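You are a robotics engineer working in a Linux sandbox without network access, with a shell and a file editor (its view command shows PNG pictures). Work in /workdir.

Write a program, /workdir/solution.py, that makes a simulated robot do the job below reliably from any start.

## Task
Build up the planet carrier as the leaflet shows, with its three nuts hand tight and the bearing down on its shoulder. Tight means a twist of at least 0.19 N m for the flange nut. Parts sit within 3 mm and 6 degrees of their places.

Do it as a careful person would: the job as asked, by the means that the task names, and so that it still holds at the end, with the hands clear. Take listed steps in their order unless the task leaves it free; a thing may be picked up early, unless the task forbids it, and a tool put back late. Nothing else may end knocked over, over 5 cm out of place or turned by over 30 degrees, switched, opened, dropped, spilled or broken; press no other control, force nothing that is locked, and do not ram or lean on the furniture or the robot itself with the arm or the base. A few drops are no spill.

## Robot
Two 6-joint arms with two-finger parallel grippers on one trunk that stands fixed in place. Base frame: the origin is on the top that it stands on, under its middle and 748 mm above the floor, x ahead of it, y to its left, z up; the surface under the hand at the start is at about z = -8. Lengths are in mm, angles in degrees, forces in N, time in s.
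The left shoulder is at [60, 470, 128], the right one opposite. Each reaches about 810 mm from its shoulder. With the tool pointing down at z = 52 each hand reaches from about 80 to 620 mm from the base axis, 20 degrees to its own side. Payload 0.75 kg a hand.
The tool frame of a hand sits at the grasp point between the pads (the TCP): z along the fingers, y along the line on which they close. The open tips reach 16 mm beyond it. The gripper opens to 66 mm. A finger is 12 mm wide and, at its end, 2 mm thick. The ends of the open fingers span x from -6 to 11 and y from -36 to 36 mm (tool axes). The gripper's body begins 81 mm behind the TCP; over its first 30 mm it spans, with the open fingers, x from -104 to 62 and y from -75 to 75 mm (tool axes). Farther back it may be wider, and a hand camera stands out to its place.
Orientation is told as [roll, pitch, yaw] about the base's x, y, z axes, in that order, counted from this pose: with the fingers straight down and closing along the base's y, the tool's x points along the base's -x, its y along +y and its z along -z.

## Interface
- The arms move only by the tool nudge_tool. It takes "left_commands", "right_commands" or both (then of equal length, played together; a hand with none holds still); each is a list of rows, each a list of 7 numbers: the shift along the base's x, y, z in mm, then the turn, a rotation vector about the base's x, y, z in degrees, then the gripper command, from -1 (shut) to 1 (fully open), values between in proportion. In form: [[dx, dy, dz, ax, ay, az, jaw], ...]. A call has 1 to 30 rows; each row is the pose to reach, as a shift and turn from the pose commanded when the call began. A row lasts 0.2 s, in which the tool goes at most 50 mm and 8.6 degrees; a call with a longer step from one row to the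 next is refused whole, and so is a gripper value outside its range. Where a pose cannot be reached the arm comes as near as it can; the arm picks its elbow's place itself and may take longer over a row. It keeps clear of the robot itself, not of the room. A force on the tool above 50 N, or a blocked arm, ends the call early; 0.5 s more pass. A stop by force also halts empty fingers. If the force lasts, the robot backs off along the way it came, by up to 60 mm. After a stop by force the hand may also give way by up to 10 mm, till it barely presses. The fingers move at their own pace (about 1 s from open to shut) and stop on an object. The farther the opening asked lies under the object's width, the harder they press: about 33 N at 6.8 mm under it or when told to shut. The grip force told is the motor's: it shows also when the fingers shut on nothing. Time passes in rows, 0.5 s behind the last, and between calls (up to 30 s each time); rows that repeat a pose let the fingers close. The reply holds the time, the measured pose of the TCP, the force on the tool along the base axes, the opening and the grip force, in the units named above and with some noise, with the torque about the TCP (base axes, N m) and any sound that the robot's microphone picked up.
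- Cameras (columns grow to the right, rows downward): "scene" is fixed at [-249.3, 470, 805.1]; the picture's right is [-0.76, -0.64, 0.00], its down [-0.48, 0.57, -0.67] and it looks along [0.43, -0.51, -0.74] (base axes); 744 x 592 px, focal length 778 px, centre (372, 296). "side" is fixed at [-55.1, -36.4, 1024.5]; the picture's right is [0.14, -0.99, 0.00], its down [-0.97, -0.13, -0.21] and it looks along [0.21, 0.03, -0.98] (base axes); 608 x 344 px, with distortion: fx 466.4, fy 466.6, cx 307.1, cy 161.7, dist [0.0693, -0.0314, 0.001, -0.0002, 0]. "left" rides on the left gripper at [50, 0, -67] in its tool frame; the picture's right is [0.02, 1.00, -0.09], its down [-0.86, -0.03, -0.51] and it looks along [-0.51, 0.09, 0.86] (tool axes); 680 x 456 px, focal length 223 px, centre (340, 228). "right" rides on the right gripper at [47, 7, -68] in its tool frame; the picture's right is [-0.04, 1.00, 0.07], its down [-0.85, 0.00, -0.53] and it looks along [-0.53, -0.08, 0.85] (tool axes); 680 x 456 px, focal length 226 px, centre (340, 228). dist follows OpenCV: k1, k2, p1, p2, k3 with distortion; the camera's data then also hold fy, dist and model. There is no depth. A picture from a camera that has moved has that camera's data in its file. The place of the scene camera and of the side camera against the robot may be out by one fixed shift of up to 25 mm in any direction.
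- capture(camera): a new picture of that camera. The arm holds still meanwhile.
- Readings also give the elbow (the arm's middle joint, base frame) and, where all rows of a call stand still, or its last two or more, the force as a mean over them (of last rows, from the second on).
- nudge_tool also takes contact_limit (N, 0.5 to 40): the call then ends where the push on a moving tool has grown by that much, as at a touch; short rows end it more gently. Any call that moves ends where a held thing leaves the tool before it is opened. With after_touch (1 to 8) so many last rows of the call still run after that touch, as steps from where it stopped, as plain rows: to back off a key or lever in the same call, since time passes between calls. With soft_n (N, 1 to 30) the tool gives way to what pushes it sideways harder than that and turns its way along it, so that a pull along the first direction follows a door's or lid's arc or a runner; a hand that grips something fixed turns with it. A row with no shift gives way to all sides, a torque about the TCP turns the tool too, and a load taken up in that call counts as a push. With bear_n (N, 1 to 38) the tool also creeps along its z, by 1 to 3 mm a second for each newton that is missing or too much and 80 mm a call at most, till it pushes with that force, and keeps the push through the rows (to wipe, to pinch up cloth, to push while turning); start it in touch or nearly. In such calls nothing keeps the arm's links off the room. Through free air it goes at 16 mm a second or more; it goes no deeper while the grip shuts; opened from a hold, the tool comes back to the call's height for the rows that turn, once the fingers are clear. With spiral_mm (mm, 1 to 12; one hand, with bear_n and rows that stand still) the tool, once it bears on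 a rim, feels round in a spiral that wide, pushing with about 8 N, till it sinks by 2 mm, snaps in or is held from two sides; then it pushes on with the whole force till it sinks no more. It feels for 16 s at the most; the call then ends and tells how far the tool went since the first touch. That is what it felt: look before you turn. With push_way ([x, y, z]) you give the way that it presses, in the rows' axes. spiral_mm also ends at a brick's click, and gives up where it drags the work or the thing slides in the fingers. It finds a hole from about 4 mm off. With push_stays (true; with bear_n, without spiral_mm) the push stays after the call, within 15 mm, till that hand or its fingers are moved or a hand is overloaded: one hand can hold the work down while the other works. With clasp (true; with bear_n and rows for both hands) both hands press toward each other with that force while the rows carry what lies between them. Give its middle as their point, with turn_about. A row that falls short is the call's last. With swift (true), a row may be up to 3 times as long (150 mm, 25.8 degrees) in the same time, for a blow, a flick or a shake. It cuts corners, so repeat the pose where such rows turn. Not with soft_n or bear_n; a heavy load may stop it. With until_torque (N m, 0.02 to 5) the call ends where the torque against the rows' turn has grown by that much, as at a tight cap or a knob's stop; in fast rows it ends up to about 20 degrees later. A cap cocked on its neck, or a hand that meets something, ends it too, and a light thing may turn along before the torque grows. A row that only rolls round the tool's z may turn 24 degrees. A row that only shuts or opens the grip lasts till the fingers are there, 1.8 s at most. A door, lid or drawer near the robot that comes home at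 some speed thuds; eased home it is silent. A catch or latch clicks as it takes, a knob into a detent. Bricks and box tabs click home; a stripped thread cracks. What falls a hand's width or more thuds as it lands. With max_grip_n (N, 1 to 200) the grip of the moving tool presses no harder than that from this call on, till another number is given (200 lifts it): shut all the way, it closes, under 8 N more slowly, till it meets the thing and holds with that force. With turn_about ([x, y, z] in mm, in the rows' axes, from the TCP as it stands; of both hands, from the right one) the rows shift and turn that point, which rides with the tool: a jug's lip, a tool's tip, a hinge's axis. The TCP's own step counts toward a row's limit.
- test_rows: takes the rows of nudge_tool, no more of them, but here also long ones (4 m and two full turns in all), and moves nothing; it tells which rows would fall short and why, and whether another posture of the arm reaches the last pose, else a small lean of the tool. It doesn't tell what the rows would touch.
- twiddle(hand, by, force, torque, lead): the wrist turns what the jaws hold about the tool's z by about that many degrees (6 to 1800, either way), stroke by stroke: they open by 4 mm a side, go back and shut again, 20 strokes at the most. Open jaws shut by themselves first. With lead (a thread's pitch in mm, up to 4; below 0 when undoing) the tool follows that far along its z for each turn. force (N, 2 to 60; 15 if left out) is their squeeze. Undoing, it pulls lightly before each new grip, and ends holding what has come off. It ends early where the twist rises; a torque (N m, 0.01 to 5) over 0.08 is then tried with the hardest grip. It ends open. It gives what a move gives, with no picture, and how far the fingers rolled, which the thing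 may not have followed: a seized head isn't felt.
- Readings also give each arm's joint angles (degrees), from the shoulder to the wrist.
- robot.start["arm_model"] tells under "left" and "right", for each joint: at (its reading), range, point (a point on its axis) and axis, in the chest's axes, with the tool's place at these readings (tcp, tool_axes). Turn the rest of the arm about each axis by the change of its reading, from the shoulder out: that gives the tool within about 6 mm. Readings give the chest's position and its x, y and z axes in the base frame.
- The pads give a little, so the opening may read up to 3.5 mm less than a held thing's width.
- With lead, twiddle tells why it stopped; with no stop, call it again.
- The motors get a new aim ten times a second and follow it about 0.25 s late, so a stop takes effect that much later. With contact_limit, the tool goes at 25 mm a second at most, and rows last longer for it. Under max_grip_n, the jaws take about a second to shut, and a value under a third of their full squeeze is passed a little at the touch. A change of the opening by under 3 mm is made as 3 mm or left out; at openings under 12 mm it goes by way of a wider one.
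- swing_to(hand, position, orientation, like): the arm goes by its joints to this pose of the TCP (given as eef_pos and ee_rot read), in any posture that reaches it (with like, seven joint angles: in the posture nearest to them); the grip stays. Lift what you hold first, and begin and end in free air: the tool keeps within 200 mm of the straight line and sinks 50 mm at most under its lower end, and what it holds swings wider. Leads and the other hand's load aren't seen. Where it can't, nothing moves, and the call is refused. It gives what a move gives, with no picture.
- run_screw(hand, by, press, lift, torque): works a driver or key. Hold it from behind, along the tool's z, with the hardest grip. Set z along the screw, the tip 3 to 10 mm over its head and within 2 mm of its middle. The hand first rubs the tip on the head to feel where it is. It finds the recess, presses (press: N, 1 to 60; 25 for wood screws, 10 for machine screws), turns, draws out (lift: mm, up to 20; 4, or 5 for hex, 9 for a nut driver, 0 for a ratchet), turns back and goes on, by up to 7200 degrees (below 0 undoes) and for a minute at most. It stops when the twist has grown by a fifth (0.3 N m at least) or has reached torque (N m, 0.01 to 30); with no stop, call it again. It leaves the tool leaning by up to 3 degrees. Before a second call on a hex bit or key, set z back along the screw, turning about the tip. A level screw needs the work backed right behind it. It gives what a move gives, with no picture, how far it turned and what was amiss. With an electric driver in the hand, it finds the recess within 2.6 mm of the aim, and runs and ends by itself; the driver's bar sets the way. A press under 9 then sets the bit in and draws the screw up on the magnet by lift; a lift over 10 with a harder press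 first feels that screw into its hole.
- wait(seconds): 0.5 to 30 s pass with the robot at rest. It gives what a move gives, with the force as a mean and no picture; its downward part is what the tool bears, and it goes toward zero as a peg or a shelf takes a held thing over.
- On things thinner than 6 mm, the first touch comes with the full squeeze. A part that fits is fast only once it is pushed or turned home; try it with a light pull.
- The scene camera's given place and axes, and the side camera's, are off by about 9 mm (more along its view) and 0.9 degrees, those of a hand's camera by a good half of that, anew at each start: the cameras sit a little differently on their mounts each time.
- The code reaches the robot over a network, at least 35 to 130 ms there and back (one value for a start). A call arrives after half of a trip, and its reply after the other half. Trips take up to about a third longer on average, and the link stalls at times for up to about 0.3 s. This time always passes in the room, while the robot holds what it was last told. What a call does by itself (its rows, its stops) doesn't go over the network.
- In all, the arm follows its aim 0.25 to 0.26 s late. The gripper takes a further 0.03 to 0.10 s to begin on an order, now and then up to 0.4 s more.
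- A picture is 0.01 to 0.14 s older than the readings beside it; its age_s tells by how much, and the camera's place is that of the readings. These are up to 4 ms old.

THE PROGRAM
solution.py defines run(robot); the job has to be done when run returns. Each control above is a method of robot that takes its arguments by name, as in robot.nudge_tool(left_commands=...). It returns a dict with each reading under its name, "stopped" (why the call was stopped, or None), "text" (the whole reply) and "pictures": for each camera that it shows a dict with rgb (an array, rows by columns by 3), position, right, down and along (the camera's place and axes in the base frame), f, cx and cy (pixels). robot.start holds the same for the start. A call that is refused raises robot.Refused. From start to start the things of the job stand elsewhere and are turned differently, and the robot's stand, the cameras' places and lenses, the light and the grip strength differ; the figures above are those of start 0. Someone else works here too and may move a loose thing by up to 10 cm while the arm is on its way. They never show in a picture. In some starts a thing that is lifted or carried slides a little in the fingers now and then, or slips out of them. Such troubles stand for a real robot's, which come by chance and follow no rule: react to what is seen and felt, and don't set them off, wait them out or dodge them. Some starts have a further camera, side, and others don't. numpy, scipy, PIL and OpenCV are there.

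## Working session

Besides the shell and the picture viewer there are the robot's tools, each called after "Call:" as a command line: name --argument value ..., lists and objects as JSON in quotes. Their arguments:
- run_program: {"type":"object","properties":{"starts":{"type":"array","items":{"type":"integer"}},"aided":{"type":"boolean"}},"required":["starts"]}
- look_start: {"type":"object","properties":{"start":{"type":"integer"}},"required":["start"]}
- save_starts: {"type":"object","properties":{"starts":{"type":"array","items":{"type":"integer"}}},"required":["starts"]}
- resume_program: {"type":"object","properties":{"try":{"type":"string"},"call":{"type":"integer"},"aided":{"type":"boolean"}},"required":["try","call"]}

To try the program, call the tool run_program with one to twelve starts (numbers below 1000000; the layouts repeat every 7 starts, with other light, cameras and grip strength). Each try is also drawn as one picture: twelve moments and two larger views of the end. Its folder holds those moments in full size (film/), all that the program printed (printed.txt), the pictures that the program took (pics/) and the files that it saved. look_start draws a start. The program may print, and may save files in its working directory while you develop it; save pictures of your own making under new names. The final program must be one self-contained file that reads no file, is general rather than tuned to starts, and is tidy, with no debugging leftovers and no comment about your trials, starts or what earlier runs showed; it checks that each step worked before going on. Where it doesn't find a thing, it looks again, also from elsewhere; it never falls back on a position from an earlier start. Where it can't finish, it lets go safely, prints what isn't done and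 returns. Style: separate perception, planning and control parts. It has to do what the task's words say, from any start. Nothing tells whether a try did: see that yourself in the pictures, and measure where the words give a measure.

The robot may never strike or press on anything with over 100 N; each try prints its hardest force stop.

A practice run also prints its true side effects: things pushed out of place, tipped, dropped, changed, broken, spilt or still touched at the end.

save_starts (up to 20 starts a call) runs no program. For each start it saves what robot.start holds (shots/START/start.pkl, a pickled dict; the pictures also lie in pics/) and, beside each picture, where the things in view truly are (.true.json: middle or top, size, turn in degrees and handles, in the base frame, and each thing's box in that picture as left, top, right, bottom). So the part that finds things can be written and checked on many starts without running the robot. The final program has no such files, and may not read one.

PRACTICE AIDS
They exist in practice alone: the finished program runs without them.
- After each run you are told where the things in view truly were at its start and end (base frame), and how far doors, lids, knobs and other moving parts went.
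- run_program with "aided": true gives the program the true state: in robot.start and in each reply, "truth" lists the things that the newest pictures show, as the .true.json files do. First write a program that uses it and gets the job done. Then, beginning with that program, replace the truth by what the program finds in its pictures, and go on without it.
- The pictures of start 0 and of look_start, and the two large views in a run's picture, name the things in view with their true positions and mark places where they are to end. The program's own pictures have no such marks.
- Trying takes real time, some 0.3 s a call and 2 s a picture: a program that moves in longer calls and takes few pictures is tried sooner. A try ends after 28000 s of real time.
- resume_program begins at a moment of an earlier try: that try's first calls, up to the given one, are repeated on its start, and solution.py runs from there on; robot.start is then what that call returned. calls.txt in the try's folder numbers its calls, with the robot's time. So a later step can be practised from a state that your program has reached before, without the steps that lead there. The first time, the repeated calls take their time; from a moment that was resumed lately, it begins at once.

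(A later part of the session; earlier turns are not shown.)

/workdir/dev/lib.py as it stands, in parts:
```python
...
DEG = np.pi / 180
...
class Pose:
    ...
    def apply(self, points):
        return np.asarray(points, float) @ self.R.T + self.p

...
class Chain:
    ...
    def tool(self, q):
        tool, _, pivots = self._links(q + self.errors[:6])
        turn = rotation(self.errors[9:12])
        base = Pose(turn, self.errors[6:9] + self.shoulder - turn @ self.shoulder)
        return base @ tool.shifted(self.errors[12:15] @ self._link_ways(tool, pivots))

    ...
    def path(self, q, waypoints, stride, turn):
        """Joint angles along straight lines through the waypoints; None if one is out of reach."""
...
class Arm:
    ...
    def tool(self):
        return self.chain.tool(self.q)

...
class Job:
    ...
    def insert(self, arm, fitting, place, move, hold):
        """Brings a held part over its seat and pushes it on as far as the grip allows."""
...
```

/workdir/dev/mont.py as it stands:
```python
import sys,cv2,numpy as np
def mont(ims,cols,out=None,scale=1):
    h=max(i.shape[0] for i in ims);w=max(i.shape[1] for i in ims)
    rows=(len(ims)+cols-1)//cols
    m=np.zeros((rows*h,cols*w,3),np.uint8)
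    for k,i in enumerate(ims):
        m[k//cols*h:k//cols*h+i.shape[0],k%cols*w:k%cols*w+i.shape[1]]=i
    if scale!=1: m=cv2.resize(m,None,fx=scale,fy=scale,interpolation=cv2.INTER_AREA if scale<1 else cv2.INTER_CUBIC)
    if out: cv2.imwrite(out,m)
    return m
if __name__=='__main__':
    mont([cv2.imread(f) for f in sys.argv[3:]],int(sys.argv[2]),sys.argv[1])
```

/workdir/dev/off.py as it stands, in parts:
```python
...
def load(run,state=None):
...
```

```bash
cd /workdir && grep -v '^  press\|^found\|^follow\|^hold\|^shut' runs/016_start3/dbg.txt | cut -c1-110 
```

```text
scale 0.926720016752371 table -3.5290561576112913 n 27 20 call 98
errs [-0.29 -0.49  0.    2.33 -1.2   5.55  0.17  1.85 -0.68 -0.09  0.3   0.16  0.58  0.23  0.33  0.63 -1.41  4
errs [ -0.23  -0.35  -0.08   0.32   0.14   0.52  -0.16  -1.86   0.06  -0.01   0.42  -0.13   0.18   0.51   0.18
misfit [0.4  0.07 0.21 0.25 0.39 0.14 0.35 0.18 0.2  0.27 0.23 0.23 0.13 0.13 0.19 0.23 0.24 0.26 0.16 0.19 0.
TAKE 98 left pin [209.06 200.13  -4.53] [299.4    0.   293.02]
above 137 [-0.33 -0.09  1.09] [70. 37. 70. -3. 75. -3.]
pressed 10.8
on_seat pin 13.6 0.54
RETRY
above 170 [-0.51  0.36  0.9 ] [70. 37. 71. -2. 75. -3.]
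pressed -0.6
on_seat pin -0.09 0.51
on_seat pin -0.87 0.58
TAKE 182 left pin [ 89.88 297.67  -4.55] [279.93   0.   263.  ]
above 218 [0.31 0.39 1.45] [ 77.  31.  80.  -3.  70. -26.]
pressed 0.8
on_seat pin 0.08 0.39
on_seat pin -0.08 0.68
TAKE 230 left pin [ 40.95 157.06  -4.31] [318.9    0.   333.17]
above 274 [ 0.07 -0.22  1.03] [76. 45. 55. -2. 81. 43.]
pressed -0.3
on_seat pin -0.72 0.56
on_seat pin -0.52 0.67
TAKE 287 left bush [120.82 212.    -4.98] [291.27   0.   293.12]
above 328 [-0.67 -0.06  0.23] [70. 36. 69. -2. 76. -3.]
pressed 0.5
on_seat bush -1.3 0.68
on_seat bush -1.63 0.66
TAKE 344 left bush [ 80.02 129.14  -4.14] [300.49   0.   263.03]
FAILURE 346 the bush has moved
TAKE 348 left bush [318.77 280.16  -4.92] [280.22   0.   263.03]
above 387 [0.05 0.03 2.13] [ 77.  30.  79.  -3.  73. -26.]
pressed -0.6
on_seat bush -2.06 0.76
on_seat bush -1.44 0.71
search bush [array([101.73,  69.27,  -3.56])]
TAKE 415 right bush [101.73  69.27  -3.56] [39.98  8.   33.15]
above 458 [-0.35 -0.16  1.35] [69. 26. 87.  4. 74. 34.]
pressed 1.3
on_seat bush -1.84 0.66
on_seat bush -0.25 0.58
TAKE 475 left gear [245.13 127.95  -4.53] [304.7   0.  293. ]
above 518 [0.68 0.16 0.16] [70. 36. 70. -3. 75. -3.]
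pressed 10.9
on_seat gear 12.42 0.59
on_seat gear 12.2 0.7
TAMP 11.310488141985406
tamped [  0.03   0.29 -11.51]
on_seat gear 0.15 0.79
TAKE 555 left gear [239.78 324.63  -5.35] [314.46   0.    22.96]
above 609 [ 0.52 -1.03  2.3 ] [77. 31. 79. -2. 72. 94.]
pressed 10.4
on_seat gear 11.55 0.66
on_seat gear 12.1 0.75
TAMP 11.212750751851907
tamped [  0.17   0.94 -11.15]
on_seat gear 1.25 0.82
TAKE 652 left gear [279.96 228.49  -5.32] [287.89   0.   352.99]
above 686 [ 0.15 -0.23  2.06] [76. 45. 54. -3. 82. 63.]
pressed -0.4
on_seat gear 0.07 0.81
on_seat gear 0.51 0.82
TAKE 702 right cover [ 189.83 -175.77   -3.04] [61.9   0.   73.11]
above 739 [0.48 0.28 2.45] [ 73.  27.  77.  -1.  77. -10.]
pressed 0.1
on_seat cover 0.33 0.83
on_seat cover 0.21 0.81
TAKE 755 right nut [  -3.01 -199.65   -3.4 ] [83.43  0.   83.11]
above 796 [-0.05  0.07  0.84] [ 74.  37.  66.  -1.  78. -10.]
pressed 8.8
on_seat nut 10.29 0.59
range -160.3157924389759 159.68420756102407
stroke 805 160 [-0.4 -1.6 -1.8] 0.07 15.0
on_seat nut 7.99 0.73
regrip [-0.19 -0.36  0.05] [-0.38 -0.19  0.24] 14.7
stroke 819 160 [-0.6 -1.1 -3.6] 0.07 14.7
on_seat nut 7.26 0.73
regrip [-0.24 -0.24 -0.99] [-0.08  0.03  0.01] 14.7
stroke 835 160 [-0.6 -2.1 -0.9] 0.06 15.0
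on_seat nut 6.0 0.75
regrip [ 0.2  -0.13 -1.38] [-0.22 -0.3   0.28] 15.0
stroke 851 160 [-1.7 -4.3 -2.2] 0.04 15.0
on_seat nut 4.77 0.75
regrip [ 0.6  -0.14 -0.39] [ 0.01  0.36 -0.3 ] 14.7
stroke 865 160 [-1.3 -3.  -0.7] 0.02 15.0
on_seat nut 3.9 0.78
regrip [ 0.52 -0.29 -0.42] [-0.37 -0.3   0.65] 14.7
stroke 877 160 [-2.5 -6.8  0.7] 0.02 15.0
on_seat nut 2.79 0.79
regrip [-0.24 -0.65  0.38] [-0.26 -0.06 -0.4 ] 15.0
stroke 888 160 [-2.  -5.8  1. ] 0.1 15.0
on_seat nut 1.71 0.85
regrip [1.11 0.85 0.35] [ 0.25 -0.46 -4.57] 14.7
stroke 898 160 [-0.6 -4.2 -0.1] 0.05 15.0
on_seat nut 0.63 0.87
regrip [-0.95 -0.21 -0.11] [-0.13  0.56  4.73] 15.0
STOP stopped in row 6 (right hand): the torque grew by the amount asked; the commanded pose is now the measure
stroke 908 61 [-0.4  1.1 -1.4] -0.34 15.0
on_seat nut -0.39 0.82
regrip [0.38 0.12 0.07] [-0.24  0.13 -0.02] 15.0
 tighten 63.7 [211.9  27.1  58.6] [ 1.3  0.9 18.2] 0.28 15.0
 tighten 65.7 [211.9  27.1  58.3] [ 0.4  1.8 17.1] 0.36 15.4
 tighten 67.6 [211.9  27.   57.9] [ 0.8 -1.7 14.2] 0.42 15.4
 rest 0.29
 tighten 70.0 [212.1  26.8  57.3] [ 1.4  1.4 15.6] 0.34 15.7
 tighten 71.9 [212.1  26.7  57. ] [ 0.7  1.  14.3] 0.33 15.7
 tighten 74.0 [212.1  26.6  56.6] [ 0.1 -3.9 15.2] 0.32 16.0
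 tighten 75.6 [212.1  26.5  56.3] [-0.2 -4.5 13.7] 0.4 16.0
 rest 0.28
 tighten 77.6 [211.9  26.4  56.3] [-0.7 -5.3 14.9] 0.37 16.3
 rest 0.29
 tighten 79.7 [211.7  26.4  56.3] [-2.7 -3.6 14.5] 0.34 16.3
 tighten 81.7 [211.3  26.3  56.4] [ 0.4 -0.4 16.3] 0.35 16.6
 tighten 84.0 [211.   26.3  56.4] [-0.1 -1.3 14.9] 0.35 16.6
 tighten 86.3 [210.8  26.3  56.4] [-1.5 -7.5 14.9] 0.31 16.6
 tighten 88.3 [210.4  26.2  56.3] [-1.7 -4.3 15.9] 0.28 17.0
 tighten 90.5 [210.1  26.2  56.3] [-1.3 -3.  14.9] 0.28 17.0
 tighten 92.4 [210.   26.3  56.4] [ 0.1 -0.2 15.6] 0.23 17.0
 tighten 94.6 [209.7  26.4  56.4] [-0.8 -0.4 15.6] 0.26 17.0
 tighten 96.4 [209.5  26.4  56.4] [-1.5 -4.5 12.7] 0.26 17.0
 tighten 98.7 [209.2  26.7  56.5] [ 0.6  0.7 15. ] 0.17 17.0
 tighten 100.5 [209.   26.8  56.5] [-2.8 -4.6 14. ] 0.16 17.0
 tighten 102.7 [208.7  26.9  56.5] [-0.5 -0.2 15.2] 0.17 17.0
 tighten 104.6 [208.6  27.   56.3] [-0.7 -0.7 14.4] 0.11 17.0
 tighten 106.7 [208.4  27.1  56.3] [-0.7 -2.9 13.9] 0.13 16.6
 tighten 109.1 [208.2  27.4  56.2] [-1.5  0.  13.2] -0.08 16.6
 tighten 110.9 [207.9  27.8  56.4] [-2.  -5.3 14. ] -0.03 16.3
 tighten 112.9 [207.8  28.   56.4] [-0.8 -0.1 13.2] 0.02 16.0
 tighten 114.9 [207.6  28.3  56.4] [-1.4  1.6 13.9] -0.07 15.7
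 tighten 116.9 [207.6  28.5  56.4] [-0.9  0.6 13.6] -0.01 15.4
 tighten 119.1 [207.4  28.7  56.4] [-1.2 -0.8 13.6] 0.03 15.4
 tighten 121.0 [207.4  28.9  56.4] [-1.8 -0.7 13.1] 0.02 15.0
 tighten 122.9 [207.4  28.8  56.4] [-0.6  1.8 13.2] 0.1 15.0
STOP stopped in row 3 (right hand): the torque grew by the amount asked; the commanded pose is now the measure
stroke 961 130 [0.  3.1 0.6] -0.13 15.0
on_seat nut -0.08 0.81
regrip [ 0.55 -0.19  0.05] [-0.26 -0.01  0.04] 15.0
 tighten 66.4 [212.1  27.   59.1] [ 0.3 -0.9 12.7] 0.31 15.0
 tighten 68.4 [212.1  26.9  58.9] [ 1.1  4.  14.4] 0.36 15.4
 tighten 70.5 [212.   26.8  58.6] [ 1.1  3.7 14.2] 0.35 15.4
 tighten 72.7 [212.   26.7  58.3] [ 0.7  4.  11.7] 0.39 15.4
 rest 0.28
 tighten 74.5 [212.   26.6  58.2] [ 1.1  4.3 11.8] 0.36 15.7
 tighten 76.7 [212.1  26.7  57.8] [-0.4 -0.5 11.3] 0.36 16.0
 tighten 79.0 [212.2  26.5  57.6] [ 1.9  4.8 12.5] 0.33 16.3
 tighten 81.0 [212.2  26.4  57.3] [-0.2 -0.2 11.4] 0.28 16.3
 tighten 83.0 [212.   26.   57.1] [-0.8  0.2 11.1] 0.29 16.6
 tighten 85.1 [211.9  25.9  56.8] [-0.7 -0.1 11.1] 0.26 16.6
 tighten 87.4 [211.9  25.8  56.6] [-0.4 -0.9 11. ] 0.23 16.6
 tighten 88.8 [212.   25.8  56.4] [ 1.3  3.7 11.1] 0.31 17.0
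 tighten 91.0 [212.3  25.6  56.3] [ 0.7  2.  11.7] 0.25 17.0
 tighten 93.0 [212.5  25.4  56.4] [ 2.4  4.9 12. ] 0.26 17.0
 tighten 95.4 [212.6  25.1  56.4] [ 0.4 -0.6 10.3] 0.2 17.0
 tighten 97.1 [212.7  24.9  56.4] [ 0.8 -0.1 10.4] 0.2 17.0
 tighten 98.9 [212.9  24.7  56.5] [-0.5  1.  13.2] 0.21 17.0
 tighten 101.1 [213.2  24.3  56.6] [ 1.6  3.6 14.6] 0.16 17.0
 tighten 103.3 [213.3  24.1  56.6] [-0.1 -2.  13.2] 0.16 17.0
 tighten 105.3 [213.4  23.8  56.6] [ 1.  -1.5 14.1] 0.15 17.0
 tighten 107.1 [213.4  23.6  56.5] [ 1.1 -0.5 14.4] 0.16 16.6
 tighten 109.4 [213.5  23.3  56.5] [ 0.  -1.9 12.6] 0.09 16.6
 tighten 111.7 [213.6  23.   56.4] [-1.2 -0.9 13.3] 0.06 16.6
 tighten 113.6 [213.6  22.7  56.4] [ 0.1 -0.4 14.4] 0.06 16.3
 tighten 115.9 [213.7  22.3  56.6] [-1.4 -6.7 13.5] -0.18 16.0
 tighten 118.1 [213.7  21.8  56.6] [-1.1 -6.5 16.2] -0.01 15.7
 tighten 119.5 [213.8  21.6  56.6] [-1.5 -5.4 15.6] 0.03 15.4
 tighten 121.6 [213.7  21.3  56.6] [-0.4 -5.2 15. ] 0.01 15.4
 tighten 123.5 [213.6  21.1  56.6] [-0.3 -4.5 15.3] 0.05 15.0
 tighten 125.3 [213.4  20.9  56.6] [-1.4 -7.4 14.7] 0.11 15.0
STOP stopped in row 3 (right hand): the torque grew by the amount asked; the commanded pose is now the measure
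stroke 1018 130 [ 1.2 -0.7  1. ] -0.04 15.0
on_seat nut -0.48 0.81
regrip [ 0.    0.2  -0.53] [ 0.19  0.27 -0.44] 15.0
 tighten 67.4 [212.   27.1  58.1] [-1.6 -7.5 12.7] 0.39 15.0
 rest 0.24
 tighten 69.3 [212.   27.   57.9] [-1.4 -7.  12.3] 0.37 15.4
 rest 0.27
 tighten 71.2 [212.1  26.9  57.5] [-1.1 -9.  13.8] 0.38 15.4
 rest 0.29
 tighten 73.3 [212.2  26.8  57.2] [-0.7 -7.7 12.8] 0.43 15.7
 rest 0.36
on_seat nut -0.77 0.77
TAKE 1042 right nut [  55.78 -309.04   -3.57] [66.19  0.   22.64]
above 1095 [ 0.03 -0.18  1.45] [78. 21. 91. -1. 67. 54.]
pressed 9.9
on_seat nut 9.33 0.54
range -155.78624913153467 154.21375086846535
stroke 1103 155 [-0.7 -1.1  2.1] 0.04 15.0
on_seat nut 9.16 0.78
regrip [ 0.1  -0.37 -0.72] [-0.36 -0.5   0.45] 15.0
stroke 1117 156 [-0.6 -0.7 -2.8] 0.06 15.0
on_seat nut 8.19 0.71
regrip [-0.63 -0.17 -0.66] [-0.09 -0.49  0.57] 15.0
stroke 1131 156 [-0.7  0.  -0.4] 0.05 15.0
on_seat nut 6.91 0.68
regrip [-0.39 -0.31 -0.77] [-0.25 -0.28  0.34] 14.7
stroke 1146 156 [-1.2 -3.3 -3.7] 0.07 14.7
on_seat nut 5.61 0.79
Traceback (most recent call last):
  File "solution.py", line 1600, in run
    try: main(spy)
         ~~~~^^^^^
  File "solution.py", line 1614, in main
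    J=Job(robot); J.run(); P('DONE')
                  ~~~~~^^
  File "solution.py", line 1241, in run
    self.mount_somehow(*self.to_do[0])
    ~~~~~~~~~~~~~~~~~~^^^^^^^^^^^^^^^^
  File "solution.py", line 1407, in mount_somehow
    return self.mount(fitting, place)
           ~~~~~~~~~~^^^^^^^^^^^^^^^^
  File "solution.py", line 1437, in mount
    self.screw_down(arm, fitting, place)
    ~~~~~~~~~~~~~~~^^^^^^^^^^^^^^^^^^^^^
  File "solution.py", line 1527, in screw_down
    proud = self.regrip(arm, fitting, place, GRIP_X if snug else 0.0)
  File "solution.py", line 1538, in regrip
    arm.descend(goal, FINGERTIPS, 0.9)
    ~~~~~~~~~~~^^^^^^^^^^^^^^^^^^^^^^^
  File "solution.py", line 1156, in descend
    self.step(goal, tip, drop, height > 10 or off > 2.5)
    ~~~~~~~~~^^^^^^^^^^^^^^^^^^^^^^^^^^^^^^^^^^^^^^^^^^^
  File "solution.py", line 1141, in step
    self._send([self.aim + change / 2, self.aim + change])
    ~~~~~~~~~~^^^^^^^^^^^^^^^^^^^^^^^^^^^^^^^^^^^^^^^^^^^^
  File "solution.py", line 1109, in _send
    self._read(self.robot.nudge_tool(**{self.hand + "_commands": rows}, **options))
               ~~~~~~~~~~~~~~~~~~~~~^^^^^^^^^^^^^^^^^^^^^^^^^^^^^^^^^^^^^^^^^^^^^^
  File "solution.py", line 1582, in f
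    r=getattr(s._r,name)(**k); s.n+=1; LOG.append((name,k,s._strip(r))); s.last=r if 'time_s' in r else getatt
Refused: row 1 steps farther than a row can; nothing moved
```

```bash
cd /workdir && cat > tmp/t2.py <<'E'
import sys; sys.path.insert(0,'dev')
from off import *
run,a,b=sys.argv[1],int(sys.argv[2]),int(sys.argv[3])
L,ch,S,mk=load(run)
last=None
for i in range(a,b):
    n,k,d=L[i]
    t=[(np.round(x['middle'],1).tolist(),x.get('turn')) for x in (d.get('truth') or []) if 'nut' in x['name'] and x['middle'][2]>20]+[(np.round(x['middle'],1).tolist(),x.get('turn')) for x in (d.get('truth') or []) if x['name']=='planet carrier']
    if n=='capture': print(i,'cap',t); continue
    r=k['right_commands']
    print(i,len(r),np.round(r[-1][5:],1),d['right_joint angles'][-1],d['right_torque'][2],d['right_opening'],d['right_grasp_force'],d['time_s'],'STOP' if d['stopped'] else '',t if t!=last else ''); last=t
E
python3 - <<'E'
import pickle
L=pickle.load(open('/workdir/runs/016_start3/log.pkl','rb'))
print(L[908][2]['text']); 
for i in (907,908,909,910,911): print(i,L[i][0],[x for x in L[i][2].get('truth',[]) if 'nut' in str(x)][:1])
E
ls -l --time-style=full-iso runs/016_start3/ov | awk 'NR%12==2{print $7,$9}' | cut -c1-8,19-
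```

```text
time_s: 1085.0
left_eef_pos: [191.8, 297.4, 203.2]
left_ee_rot: [2.2, 1.5, -60.3]
left_ft_force: [-1.5, 1.7, -1.2]
left_torque: [-0.01, -0.05, 0.0]
left_opening: 60.5
left_grasp_force: 0.1
left_joint angles: [54.8, -26.0, 0.0, 120.0, -2.3, 87.3, -5.4]
left_elbow: [14.9, 533.9, 423.9]
right_eef_pos: [207.1, 27.8, 56.9]
right_ee_rot: [1.7, -1.3, 12.6]
right_ft_force: [-0.4, 1.1, -1.4]
right_torque: [-0.08, -0.01, -0.34]
right_opening: 15.0
right_grasp_force: 33.1
right_joint angles: [73.7, 35.6, 0.0, 70.1, -0.3, 72.3, 61.1]
right_elbow: [123.1, -256.0, 336.9]
right joints allow a turn about the tool's z of: [110.0, -230.0]
chest position: [-0.0, 0.1, 128.0]
chest axes: [[1.0, 0.0, 0.0], [0.0, 1.0, 0.0], [0.0, 0.0, 1.0]]
stopped in row 6 (right hand): the torque grew by the amount asked; the commanded pose is now the measured one
907 nudge_tool [{'name': 'flange nut', 'centre': [53.0, -119.0, 2.0], 'size': [20.0, 20.0, 12.0], 'yaw': -112.0, 'tilt': 0, 'foot_top_z': [-4.0, 8.0]}]
908 nudge_tool [{'name': 'flange nut', 'centre': [53.0, -119.0, 2.0], 'size': [20.0, 20.0, 12.0], 'yaw': -112.0, 'tilt': 0, 'foot_top_z': [-4.0, 8.0]}]
909 nudge_tool [{'name': 'flange nut', 'centre': [53.0, -119.0, 2.0], 'size': [20.0, 20.0, 12.0], 'yaw': -112.0, 'tilt': 0, 'foot_top_z': [-4.0, 8.0]}]
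910 nudge_tool [{'name': 'flange nut', 'centre': [53.0, -119.0, 2.0], 'size': [20.0, 20.0, 12.0], 'yaw': -112.0, 'tilt': 0, 'foot_top_z': [-4.0, 8.0]}]
911 capture [{'name': 'flange nut', 'centre': [53.0, -119.0, 2.0], 'size': [20.0, 20.0, 12.0], 'yaw': -112.0, 'tilt': 0, 'foot_top_z': [-4.0, 8.0]}]
23:19:19 0101_follow.jpg
23:20:03 0149_hold.jpg
23:21:27 0227_follow.jpg
23:22:30 0284_seat.jpg
23:23:40 0344_follow.jpg
23:24:56 0402_seat.jpg
23:26:31 0475_follow.jpg
23:27:42 0531_seat.jpg
23:29:49 0625_follow.jpg
23:31:48 0699_seat.jpg
23:33:31 0775_follow.jpg
23:35:48 0839_seat.jpg
23:39:53 0911_seat.jpg
23:47:46 1090_follow.jpg
```

```bash
cd /workdir && sed -i "s/x\['middle'\]/x['centre']/g; s/x.get('turn')/x['yaw']/g" tmp/t2.py && python3 tmp/t2.py 016_start3 896 1042 | awk '/cap/ || /STOP/ || (NR>10 && NR<36)' | cut -c1-140; echo; python3 tmp/t2.py 016_start0 914 942 | cut -c1-140
```

```text
902 cap [([206.0, 28.0, 45.0], -26.0), ([201.0, -20.0, 24.0], -66.0)]
906 3 [ 0. -1.] -114.7 0.01 15.0 32.9 1078.3  
907 14 [-137.   -1.] 21.2 0.03 15.0 33.1 1083.3  [([206.0, 28.0, 45.0], -159.0), ([201.0, -20.0, 24.0], -66.0)]
908 14 [-137.   -1.] 61.1 -0.34 15.0 33.1 1085.0 STOP [([206.0, 28.0, 45.0], 160.0), ([201.0, -20.0, 24.0], -66.0)]
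909 3 [ 0.  -0.2] 60.6 -0.04 28.2 0.0 1086.5  
910 1 [ 0.  -0.2] 60.6 -0.03 28.2 0.1 1087.3  
911 cap [([206.0, 28.0, 45.0], 160.0), ([201.0, -20.0, 24.0], -66.0)]
912 2 [-1.2 -0.2] 61.3 0.04 28.2 0.1 1088.5  
913 2 [-0.9 -0.2] 61.8 0.03 28.2 0.0 1089.6  
914 2 [-0.5 -0.2] 62.3 0.05 28.2 0.1 1090.6  
915 2 [-0.2 -0.2] 63.2 0.01 28.2 0.0 1091.6  
916 2 [ 0.3 -0.2] 63.2 0.0 28.2 0.2 1092.6  
917 2 [ 0.3 -0.2] 62.7 0.0 28.2 0.0 1093.6  
918 2 [ 0.1 -0.2] 62.6 0.05 28.2 0.1 1094.6  
919 3 [ 0. -1.] 62.6 -0.05 15.0 33.2 1096.2  
920 3 [ 0. -1.] 62.6 -0.06 15.0 33.0 1097.4  
921 2 [ 0. -1.] 62.6 -0.03 15.0 33.1 1098.4  
922 2 [ 0. -1.] 62.6 0.0 15.0 33.3 1099.5  
923 2 [ 0. -1.] 62.6 0.04 15.0 32.8 1100.5  [([206.0, 29.0, 45.0], 160.0), ([201.0, -20.0, 24.0], -66.0)]
924 2 [ 0. -1.] 62.6 0.02 15.0 33.3 1101.5  
925 2 [ 0. -1.] 62.6 0.02 15.0 32.9 1102.5  
926 2 [ 0. -1.] 62.6 0.05 15.0 32.9 1103.5  
927 2 [-2. -1.] 63.7 0.28 15.0 33.0 1104.5  
928 2 [-2. -1.] 65.7 0.36 15.4 33.1 1105.5  
929 2 [-2. -1.] 67.6 0.42 15.4 33.5 1106.5  [([206.0, 29.0, 45.0], 159.0), ([201.0, -20.0, 24.0], -66.0)]
930 4 [ 0. -1.] 67.9 0.29 15.4 32.7 1108.0  
961 4 [-36.2  -1. ] 130.3 -0.13 15.0 33.3 1140.8 STOP 
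964 cap [([206.0, 29.0, 45.0], 157.0), ([201.0, -19.0, 24.0], -67.0)]
1018 4 [-32.9  -1. ] 130.4 -0.04 15.0 32.7 1200.4 STOP 
1021 cap [([207.0, 29.0, 45.0], 156.0), ([201.0, -19.0, 24.0], -67.0)]

914 16 [-150.1   -1. ] 152.7 0.1 17.2 32.6 1096.5  [([235.0, -27.0, 50.0], 71.0), ([182.0, -44.0, 25.0], -133.0)]
915 3 [ 0.  -0.1] 152.8 0.05 30.2 0.1 1098.1  
916 7 [149.9  -0.1] 3.7 -0.06 30.2 0.0 1100.1  
917 7 [149.9  -0.1] -146.9 0.0 30.2 0.1 1102.2  
918 cap [([235.0, -27.0, 50.0], 71.0), ([182.0, -44.0, 25.0], -133.0)]
919 2 [ 0.2 -0.1] -147.3 -0.04 30.2 0.1 1103.6  
920 3 [ 0. -1.] -147.3 0.03 17.2 32.6 1105.0  
921 3 [ 0. -1.] -147.3 0.05 17.2 32.7 1106.2  
922 16 [-150.   -1.] 2.3 0.08 17.2 33.5 1110.9  [([235.0, -26.0, 49.0], -79.0), ([182.0, -43.0, 25.0], -132.0)]
923 16 [-150.   -1.] 71.9 -0.43 17.4 33.3 1113.3 STOP [([236.0, -26.0, 49.0], -150.0), ([182.0, -42.0, 25.0], -134.0)]
924 3 [ 0.  -0.1] 71.3 -0.06 30.4 0.1 1114.7  [([236.0, -26.0, 49.0], -150.0), ([182.0, -42.0, 25.0], -133.0)]
925 1 [ 0.  -0.1] 71.3 -0.09 30.4 0.1 1115.5  
926 cap [([236.0, -26.0, 49.0], -150.0), ([182.0, -42.0, 25.0], -133.0)]
927 2 [-1.5 -0.1] 71.3 0.03 30.4 0.1 1116.9  
928 2 [-1.  -0.1] 71.8 0.07 30.4 0.1 1117.9  
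929 2 [-0.6 -0.1] 72.7 0.07 30.4 0.2 1119.0  
930 2 [-0.2 -0.1] 72.8 0.07 30.4 0.1 1120.2  
931 2 [-0.1 -0.1] 72.8 0.08 30.4 0.2 1121.3  
932 3 [ 0. -1.] 72.8 0.03 17.4 32.8 1122.7  [([236.0, -27.0, 49.0], -150.0), ([182.0, -42.0, 25.0], -134.0)]
933 3 [ 0. -1.] 72.8 0.01 17.4 33.1 1123.9  
934 2 [ 0. -1.] 72.8 0.05 17.4 32.8 1125.0  
935 2 [-0. -1.] 72.8 0.04 17.4 33.2 1126.0  
936 2 [-0. -1.] 72.8 0.09 17.4 33.0 1127.0  
937 2 [-2. -1.] 74.1 0.51 17.4 34.0 1128.1  [([236.0, -26.0, 49.0], -150.0), ([182.0, -42.0, 25.0], -134.0)]
938 4 [ 0. -1.] 74.5 0.39 17.4 32.8 1129.5  [([236.0, -26.0, 49.0], -151.0), ([182.0, -42.0, 25.0], -134.0)]
939 4 [ 0.4 -1. ] 74.6 0.14 17.4 33.0 1130.9  
940 3 [ 0. -0.] 74.6 0.03 32.3 0.1 1132.3  
941 4 [-0. -0.] 74.6 0.02 32.3 0.1 1133.8  
```

```bash
cd /workdir && python3 tmp/t2.py 016_start3 926 1150 | grep '\[(' | grep -v cap | cut -c1-170 | head -40; cat runs/016_start3/printed.txt | head; sed -n 905,912p runs/016_start3/calls.txt
```

```text
926 2 [ 0. -1.] 62.6 0.05 15.0 32.9 1103.5  [([206.0, 29.0, 45.0], 160.0), ([201.0, -20.0, 24.0], -66.0)]
929 2 [-2. -1.] 67.6 0.42 15.4 33.5 1106.5  [([206.0, 29.0, 45.0], 159.0), ([201.0, -20.0, 24.0], -66.0)]
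935 4 [ 0. -1.] 75.8 0.28 16.0 33.5 1113.4  [([206.0, 29.0, 45.0], 158.0), ([201.0, -20.0, 24.0], -66.0)]
941 2 [-2. -1.] 86.3 0.31 16.6 33.2 1119.9  [([206.0, 29.0, 45.0], 158.0), ([201.0, -20.0, 24.0], -67.0)]
942 2 [-2. -1.] 88.3 0.28 17.0 33.3 1120.9  [([206.0, 29.0, 45.0], 157.0), ([201.0, -19.0, 24.0], -67.0)]
988 2 [-2. -1.] 70.5 0.35 15.4 33.3 1168.9  [([207.0, 29.0, 45.0], 157.0), ([201.0, -19.0, 24.0], -67.0)]
992 2 [-2. -1.] 76.7 0.36 16.0 32.8 1173.4  [([207.0, 29.0, 45.0], 156.0), ([201.0, -19.0, 24.0], -67.0)]
1003 2 [-2. -1.] 98.9 0.21 17.0 33.0 1184.8  [([207.0, 29.0, 45.0], 155.0), ([201.0, -19.0, 24.0], -67.0)]
1011 2 [-2. -1.] 115.9 -0.18 16.0 33.0 1192.9  [([207.0, 29.0, 45.0], 156.0), ([201.0, -19.0, 24.0], -67.0)]
1034 4 [ 0. -1.] 69.5 0.27 15.4 33.1 1218.0  [([207.0, 29.0, 45.0], 155.0), ([201.0, -19.0, 24.0], -67.0)]
1039 4 [ 1. -1.] 73.4 0.09 15.7 33.4 1224.2  [([207.0, 29.0, 45.0], 154.0), ([201.0, -19.0, 24.0], -67.0)]
1075 4 [-0. -1.] 25.0 0.04 14.7 32.9 1262.9  [([207.0, 29.0, 45.0], 154.0), ([55.0, -314.0, 21.0], -83.0), ([201.0, -19.0, 24.0], -67.0)]
1076 11 [-15.5  -1. ] 31.4 0.03 14.7 32.8 1265.8  [([207.0, 29.0, 45.0], 154.0), ([87.0, -215.0, 134.0], -98.0), ([201.0, -19.0, 24.0], -67.0)]
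1077 11 [-27.8  -1. ] 53.7 0.06 14.7 33.3 1268.6  [([207.0, 29.0, 45.0], 154.0), ([150.0, -29.0, 121.0], -126.0), ([201.0, -19.0, 24.0], -67.0)]
1079 2 [-0.4 -1. ] 54.1 0.02 14.7 33.3 1269.9  [([207.0, 29.0, 45.0], 154.0), ([156.0, -34.0, 116.0], -127.0), ([201.0, -19.0, 24.0], -67.0)]
1080 2 [-0.2 -1. ] 54.1 -0.02 14.7 32.5 1270.9  [([207.0, 29.0, 45.0], 154.0), ([157.0, -40.0, 105.0], -127.0), ([201.0, -19.0, 24.0], -67.0)]
1081 2 [-0.1 -1. ] 54.1 -0.02 14.7 33.2 1271.9  [([207.0, 29.0, 45.0], 154.0), ([157.0, -41.0, 100.0], -127.0), ([201.0, -19.0, 24.0], -67.0)]
1082 2 [-0.1 -1. ] 54.1 0.1 14.7 33.0 1272.9  [([207.0, 29.0, 45.0], 154.0), ([157.0, -40.0, 93.0], -127.0), ([201.0, -19.0, 24.0], -67.0)]
1083 2 [-0.1 -1. ] 54.3 0.06 14.7 33.0 1274.0  [([207.0, 29.0, 45.0], 154.0), ([158.0, -37.0, 85.0], -127.0), ([201.0, -19.0, 24.0], -67.0)]
1084 2 [-0. -1.] 54.5 0.07 14.7 32.6 1275.0  [([207.0, 29.0, 45.0], 154.0), ([158.0, -38.0, 80.0], -128.0), ([201.0, -19.0, 24.0], -67.0)]
1085 2 [ 0.1 -1. ] 54.5 0.0 14.7 32.8 1276.0  [([207.0, 29.0, 45.0], 154.0), ([157.0, -38.0, 77.0], -128.0), ([201.0, -19.0, 24.0], -67.0)]
1086 2 [ 0.1 -1. ] 54.5 -0.05 14.7 33.0 1277.0  [([207.0, 29.0, 45.0], 154.0), ([156.0, -39.0, 74.0], -128.0), ([201.0, -19.0, 24.0], -67.0)]
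1087 2 [ 0.2 -1. ] 54.2 -0.04 14.7 32.8 1278.0  [([207.0, 29.0, 45.0], 154.0), ([156.0, -38.0, 72.0], -127.0), ([201.0, -19.0, 24.0], -67.0)]
1088 2 [ 0. -1.] 54.2 -0.01 14.7 32.6 1279.0  [([207.0, 29.0, 45.0], 154.0), ([156.0, -38.0, 71.0], -127.0), ([201.0, -19.0, 24.0], -67.0)]
1089 2 [-0. -1.] 54.2 0.01 14.7 32.7 1280.0  [([207.0, 29.0, 45.0], 154.0), ([156.0, -38.0, 70.0], -127.0), ([201.0, -19.0, 24.0], -67.0)]
1091 2 [ 0. -1.] 54.2 0.02 14.7 32.8 1281.3  [([207.0, 29.0, 45.0], 154.0), ([157.0, -37.0, 67.0], -127.0), ([201.0, -19.0, 24.0], -67.0)]
1092 2 [-0. -1.] 54.2 -0.03 14.7 32.7 1282.3  [([207.0, 29.0, 45.0], 154.0), ([157.0, -38.0, 64.0], -127.0), ([201.0, -19.0, 24.0], -67.0)]
1093 2 [-0. -1.] 54.2 0.0 14.7 33.0 1283.3  [([207.0, 29.0, 45.0], 154.0), ([157.0, -38.0, 63.0], -127.0), ([201.0, -19.0, 24.0], -67.0)]
1094 2 [-0. -1.] 54.2 -0.02 14.7 33.2 1284.4  [([207.0, 29.0, 45.0], 154.0), ([157.0, -38.0, 62.0], -127.0), ([201.0, -19.0, 24.0], -67.0)]
1095 2 [-0. -1.] 54.2 0.05 14.7 32.9 1285.4  [([207.0, 29.0, 45.0], 154.0), ([157.0, -38.0, 59.0], -127.0), ([201.0, -19.0, 24.0], -67.0)]
1096 2 [ 0. -1.] 54.2 0.02 14.7 32.8 1286.4  [([207.0, 29.0, 45.0], 154.0), ([157.0, -38.0, 57.0], -127.0), ([201.0, -19.0, 24.0], -67.0)]
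1097 2 [ 0. -1.] 54.2 0.0 14.7 33.1 1287.4  [([207.0, 29.0, 45.0], 154.0), ([157.0, -38.0, 55.0], -127.0), ([201.0, -19.0, 24.0], -67.0)]
1098 2 [ 0. -1.] 54.2 -0.02 14.7 32.8 1288.4  [([207.0, 29.0, 45.0], 154.0), ([156.0, -38.0, 54.0], -127.0), ([201.0, -19.0, 24.0], -67.0)]
1103 5 [-99.  -1.] 155.4 0.04 15.0 33.3 1293.8  [([207.0, 29.0, 45.0], 154.0), ([156.0, -38.0, 53.0], 134.0), ([201.0, -19.0, 24.0], -67.0)]
1106 7 [149.9  -0.2] -144.1 -0.12 28.2 0.2 1299.3  [([207.0, 29.0, 45.0], 154.0), ([156.0, -38.0, 53.0], 167.0), ([201.0, -19.0, 24.0], -67.0)]
1108 2 [-15.8  -0.2] -130.4 0.02 27.8 0.1 1300.6  [([207.0, 29.0, 45.0], 155.0), ([156.0, -38.0, 53.0], 178.0), ([201.0, -19.0, 24.0], -67.0)]
1114 3 [ 0. -1.] -119.4 0.03 15.0 32.9 1307.3  [([207.0, 29.0, 45.0], 155.0), ([156.0, -38.0, 53.0], 165.0), ([201.0, -19.0, 24.0], -67.0)]
1116 7 [-136.8   -1. ] 15.1 0.07 15.0 33.4 1312.1  [([207.0, 29.0, 45.0], 155.0), ([156.0, -38.0, 53.0], 30.0), ([201.0, -19.0, 24.0], -67.0)]
1117 7 [-136.8   -1. ] 155.7 0.06 15.0 32.9 1314.1  [([205.0, 27.0, 45.0], 156.0), ([157.0, -41.0, 52.0], -107.0), ([201.0, -21.0, 24.0], -65.0)]
1118 3 [ 0.  -0.2] 156.2 0.01 28.2 0.1 1315.5  [([205.0, 27.0, 45.0], 156.0), ([157.0, -41.0, 52.0], -108.0), ([201.0, -21.0, 24.0], -65.0)]
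142 retry pin
346 the bush has moved
tamp gear 11.3
tamp gear 11.2
Refused: row 1 steps farther than a row can; nothing moved

905 1077.1 s nudge_tool
906 1078.3 s nudge_tool
907 1083.3 s nudge_tool
908 1085.0 s nudge_tool
909 1086.5 s nudge_tool
910 1087.3 s nudge_tool
911 1087.4 s capture
912 1088.5 s nudge_tool
```

```bash
cd /workdir && cat > tmp/t3.py <<'E'
import sys; sys.path.insert(0,'dev')
from off import *
run=sys.argv[1]
L=pickle.load(open(f'runs/{run}/log.pkl','rb'))
for s,(n,k,d) in enumerate(L):
    if d.get('stopped') and 'left the tool' in d['stopped']:
        h='left' if 'left_commands' in k else 'right'
        for i in range(s-3,s+3):
            n,k,d=L[i]
            if n=='capture': continue
            p=np.array(d[h+'_eef_pos'])
            t=sorted(d.get('truth') or [],key=lambda x:np.linalg.norm((np.array(x['centre'])-p)[:2]))[:1]
            print(i,len(k[h+'_commands']),d['time_s'],p,d[h+'_opening'],[(x['name'],x['centre'],x['tilt']) for x in t],[l for l in d['text'].split('\n') if 'sound' in l or 'thud' in l])
            if i==s: print('   rows',np.round(np.array(k[h+'_commands'])[:,:3]).tolist()[:int(d['stopped'].split()[3])][-4:])
        print()
E
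python3 tmp/t3.py 016_start0; ls runs/016_start0/pics | sed -n 100,106p; du -sh runs/016_start0/*; grep '^hold' runs/016_start3/dbg.txt | cut -c1-70
```

```text
447 3 549.1 [265.5 170.8  13.9] 52.7 [('planet gear', [267.0, 180.0, 4.0], 0)] []
449 4 550.7 [260.9 176.9  26.5] 52.7 [('planet gear', [262.0, 187.0, 17.0], 2)] []
450 18 553.2 [254.1 128.1 115. ] 0.0 [('planet gear', [253.0, 206.0, 4.0], 0)] []
   rows [[-1.0, -1.0, 82.0], [-6.0, -22.0, 82.0], [-10.0, -42.0, 82.0], [-15.0, -63.0, 82.0]]
452 3 555.4 [254.1 128.9 114.9] 65.5 [('planet gear', [253.0, 206.0, 4.0], 0)] []

627 3 751.5 [251.3 197.4  13.7] 52.9 [('planet gear', [253.0, 206.0, 4.0], 0)] []
629 4 753.1 [246.6 203.6  27.6] 52.9 [('planet gear', [248.0, 213.0, 18.0], 2)] []
630 20 755.7 [223.7 140.7 113.9] 0.0 [('planet gear', [242.0, 187.0, 4.0], 0)] ['heard: thud']
   rows [[-9.0, -20.0, 81.0], [-18.0, -39.0, 80.0], [-27.0, -58.0, 80.0], [-35.0, -76.0, 80.0]]
632 3 757.9 [224.1 140.2 114. ] 65.9 [('planet gear', [242.0, 187.0, 4.0], 0)] []

661 3 789.7 [239.8 177.9  14.3] 52.7 [('planet gear', [242.0, 187.0, 4.0], 0)] []
663 4 791.3 [236.3 183.3  28.6] 52.7 [('planet gear', [238.0, 192.0, 19.0], 2)] []
664 18 794.5 [185.7  59.  111.4] 0.0 [('planet pin', [190.0, 5.0, 18.0], 0)] ['heard: thud']
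   rows [[-36.0, -82.0, 78.0], [-45.0, -102.0, 77.0], [-53.0, -123.0, 77.0], [-62.0, -143.0, 77.0]]
666 3 796.7 [186.7  57.8 111.3] 65.9 [('planet pin', [190.0, 5.0, 18.0], 0)] []

805 3 950.7 [  19.  -185.8   12.4] 17.2 [('flange nut', [18.0, -185.0, -1.0], 0)] []
807 4 952.3 [  20.  -191.3   30.4] 17.2 [('flange nut', [19.0, -191.0, 17.0], 1)] []
808 15 955.0 [  59.6 -211.4  154. ] 0.0 [('flange nut', [71.0, -242.0, -1.0], 0)] ['heard: thud']
   rows [[0.0, 0.0, 104.0], [17.0, -11.0, 110.0], [35.0, -21.0, 117.0], [52.0, -32.0, 123.0]]
810 3 956.8 [  59.7 -211.5  154. ] 31.9 [('flange nut', [71.0, -242.0, -1.0], 0)] []

103_right.png
1047_right.json
1047_right.png
1052_right.json
1052_right.png
1061_right.json
1061_right.png
28K	runs/016_start0/calls.txt
28K	runs/016_start0/dbg.txt
3.1M	runs/016_start0/film
1.4M	runs/016_start0/film.png
174M	runs/016_start0/log.pkl
42M	runs/016_start0/ov
78M	runs/016_start0/pics
4.0K	runs/016_start0/printed.txt
76K	runs/016_start0/solution.py
8.0K	runs/016_start0/state.pkl
hold pin [-0.04  0.05  0.24] [-0.   -0.02 -0.33] 0.6 0.61
hold pin [-0.11 -0.03  0.13] [-0.01 -0.02 -0.16] 0.56 0.57
hold pin [-0.07 -0.04  0.08] [-0.02 -0.02  0.44] 0.58 0.59
hold pin [-0.09 -0.04  0.03] [-0.   -0.02  0.19] 0.58 0.58
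hold pin [-0.25 -0.11 -0.26] [-0.   -0.02 -0.48] 0.39 0.44
hold pin [-0.03 -0.12 -0.18] [-0.    0.   -0.03] 0.56 0.56
hold pin [ 0.03 -0.15  0.73] [ 0.   -0.03  0.78] 0.6 0.63
hold pin [ 0.06 -0.01 -0.08] [ 0.01 -0.01  0.2 ] 0.73 0.73
hold bush [ 0.14 -0.    0.1 ] [ 0.   -0.01 -0.1 ] 0.67 0.67
hold bush [ 0.01 -0.03 -0.24] [ 0.01 -0.01 -0.17] 0.71 0.7
hold bush [-0.29  0.03  0.51] [-0.   -0.02 -0.66] 0.68 0.69
hold bush [-0.3  -0.06  0.17] [-0.   -0.02  0.17] 0.67 0.69
hold bush [ 0.27  0.22 -0.91] [-0.27 -0.07  2.02] 0.59 0.63
hold bush [ 0.05 -0.06 -0.22] [ 0.14 -0.06 -0.87] 0.65 0.67
hold gear [0.03 0.04 0.23] [-0.  -0.   0.1] 0.58 0.57
hold gear [-0.   -0.04  0.01] [-0.01 -0.    0.06] 0.57 0.57
hold gear [-0.09  0.    0.19] [-0.01  0.02 -0.01] 0.62 0.62
hold gear [ 0.04  0.   -0.1 ] [ 0.    0.   -0.03] 0.54 0.54
hold gear [0.12 0.05 0.21] [-0.01  0.   -0.03] 0.65 0.66
hold gear [ 0.12  0.04 -0.17] [-0.01 -0.   -0.04] 0.65 0.65
hold cover [-0.58  0.03  0.06] [-0.11 -1.21 -0.4 ] 0.68 0.83
hold cover [ 0.01  0.01 -0.  ] [-0.02 -0.03 -0.1 ] 0.82 0.82
hold nut [ 0.14 -0.05 -0.17] [ 0.01 -0.04 -3.08] 0.59 0.65
hold nut [ 0.13  0.02 -0.16] [-0.    0.01  1.75] 0.62 0.58
hold nut [ 0.39  0.05 -0.75] [-0.05 -0.06 -6.01] 0.62 0.62
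hold nut [ 0.13  0.   -0.28] [ 0.04 -0.01  6.05] 0.68 0.7
```

```bash
cd /workdir && cat > tmp/t4.py <<'E'
import sys; sys.path.insert(0,'dev')
from off import *
run,a,b=sys.argv[1],int(sys.argv[2]),int(sys.argv[3])
L,ch,S,mk=load(run)
for i in range(a,b):
    n,k,d=L[i]
    if n=='capture': print(i,'cap'); continue
    h='left' if 'left_commands' in k else 'right'
    q,_=mk.q(i,h); T=ch[h].tool(q)
    print(i,len(k[h+'_commands']),np.round(k[h+'_commands'][-1][:6],1),T.apply((0,0,12)).round(1),(T.R[:2,2]/DEG).round(1),round(q[5]/DEG),d[h+'_ft_force'],d[h+'_torque'][2],d[h+'_opening'])
E
python3 tmp/t4.py 016_start3 1094 1122; python3 dev/mont.py tmp/m.jpg 2 runs/016_start3/ov/110*_seat.jpg runs/016_start3/ov/014*.jpg; ls runs/016_start3/ov/110* runs/016_start3/ov/014*; cat dev/mont.py
```

```text
1094 2 [-0.1  0.2 -1.5  0.   0.  -0. ] [159.2 -40.   64.9] [0.2 0.6] 54 [-0.3, 1.2, 2.6] -0.02 14.7
1095 2 [-0.   0.2 -1.5  0.  -0.  -0. ] [159.2 -39.9  62.3] [0.2 0.6] 54 [0.8, 0.8, 1.5] 0.05 14.7
1096 2 [-0.  -0.2 -2.4  0.   0.   0. ] [159.2 -39.6  60.4] [0.2 0.6] 54 [0.8, 1.3, 3.2] 0.02 14.7
1097 2 [-0.  -0.1 -1.9  0.   0.   0. ] [159.3 -39.5  58.4] [0.2 0.6] 54 [0.2, 1.7, 1.8] 0.0 14.7
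1098 2 [-0.  -0.1 -2.   0.   0.   0. ] [159.  -39.8  56.9] [0.2 0.6] 54 [-0.5, -1.4, 3.9] -0.02 14.7
1099 2 [-0.  -0.1 -1.5  0.   0.   0. ] [159.  -39.8  56.9] [0.2 0.6] 54 [0.0, -1.5, 4.2] 0.03 14.7
1100 2 [-0.3 -1.4 -2.6 -0.4  0.1 -0. ] [159.  -39.8  56.8] [0.3 0.7] 54 [-0.4, -1.4, 10.1] -0.05 14.7
1101 4 [ 0.1  1.7  5.   0.5 -0.1  0.1] [159.  -39.8  56.8] [0.3 0.7] 54 [-0.7, 0.2, 7.4] 0.02 14.7
1102 cap
1103 5 [ -0.1  -0.1  -0.3   2.7  -2.2 -99. ] [158.6 -40.3  56.4] [ 2.8 -1. ] 155 [-0.7, -1.1, 2.1] 0.04 15.0
1104 3 [0. 0. 0. 0. 0. 0.] [158.7 -42.7  53.6] [ 2.8 -1.9] 156 [-0.5, -3.4, 0.6] -0.04 27.8
1105 7 [  0.    0.2  -0.   -4.1   3.4 149.9] [155.  -44.7  51.2] [-1.4 -1.5] 3 [-1.8, -4.5, -0.8] -0.02 27.8
1106 7 [ -0.1  -0.1  -0.   -4.1   3.4 149.9] [168.5 -40.3  53.8] [ 2.3 -3.1] -144 [3.6, 4.2, 4.0] -0.12 28.2
1107 cap
1108 2 [ -6.6  -5.1   1.4   0.7   1.3 -15.8] [159.  -45.2  53.9] [ 0.1 -3.2] -130 [4.0, 6.0, 4.7] 0.02 27.8
1109 2 [-0.2  0.6  1.3  1.3  0.  -6.8] [156.7 -45.5  53.6] [-0.2 -2.3] -124 [3.6, 4.9, 3.3] 0.06 27.8
1110 2 [ 1.8  2.6  1.5  1.2 -0.2 -2.7] [154.9 -43.7  52.1] [-0.3 -1.7] -121 [2.0, 4.1, -0.7] 0.07 27.8
1111 2 [ 3.2  1.8  2.3  0.9 -0.5 -1.2] [155.2 -42.3  52.1] [-0.2 -1.3] -120 [0.1, 3.8, -0.9] 0.04 27.8
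1112 2 [ 3.1  0.9  2.3  0.6 -0.4 -0.6] [156.8 -41.   53.6] [ 0.1 -0.8] -120 [0.1, 2.6, -2.2] -0.01 27.8
1113 2 [ 1.5  0.7  1.4  0.3 -0.3 -0.1] [158.9 -40.8  55.4] [ 0.6 -0.6] -119 [0.5, 2.2, -0.8] 0.03 27.8
1114 3 [0. 0. 0. 0. 0. 0.] [158.9 -40.1  55.1] [ 0.5 -0.4] -119 [0.1, 1.8, 0.0] 0.03 15.0
1115 3 [0. 0. 0. 0. 0. 0.] [158.9 -40.1  55.1] [ 0.5 -0.4] -119 [-0.4, 1.9, 0.1] 0.02 15.0
1116 7 [   0.2    0.1   -0.4    3.5    8.3 -136.8] [158.1 -40.7  54.7] [-1.4  2.8] 15 [-0.4, 2.9, 1.0] 0.07 15.0
1117 7 [  -0.1   -0.2   -0.5    3.5    8.3 -136.8] [158.5 -42.3  54.5] [2.2 2.2] 156 [-0.6, -0.7, -2.8] 0.06 15.0
1118 3 [0. 0. 0. 0. 0. 0.] [159.2 -43.3  54.6] [2.4 1.9] 156 [0.9, -1.2, -0.6] 0.01 28.2
1119 7 [  0.    0.2   0.   -3.9  -9.1 149.7] [158.7 -43.1  58.4] [-1.3  3. ] 3 [-1.2, -2.9, -0.7] 0.0 28.2
1120 7 [ -0.1  -0.1  -0.   -3.9  -9.1 149.7] [162.5 -40.9  61.3] [1.6 0.7] -143 [-1.0, -3.0, 0.2] -0.05 28.2
1121 cap
runs/016_start3/ov/0142_follow.jpg
runs/016_start3/ov/0142_seat.jpg
runs/016_start3/ov/0144_follow.jpg
runs/016_start3/ov/0144_hold.jpg
runs/016_start3/ov/0149_follow.jpg
runs/016_start3/ov/0149_hold.jpg
runs/016_start3/ov/1102_follow.jpg
runs/016_start3/ov/1102_seat.jpg
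runs/016_start3/ov/1107_follow.jpg
runs/016_start3/ov/1107_seat.jpg
import sys,cv2,numpy as np
def mont(ims,cols,out=None,scale=1):
    h=max(i.shape[0] for i in ims);w=max(i.shape[1] for i in ims)
    rows=(len(ims)+cols-1)//cols
    m=np.zeros((rows*h,cols*w,3),np.uint8)
    for k,i in enumerate(ims):
        m[k//cols*h:k//cols*h+i.shape[0],k%cols*w:k%cols*w+i.shape[1]]=i
    if scale!=1: m=cv2.resize(m,None,fx=scale,fy=scale,interpolation=cv2.INTER_AREA if scale<1 else cv2.INTER_CUBIC)
    if out: cv2.imwrite(out,m)
    return m
if __name__=='__main__':
    mont([cv2.imread(f) for f in sys.argv[3:]],int(sys.argv[2]),sys.argv[1])
```

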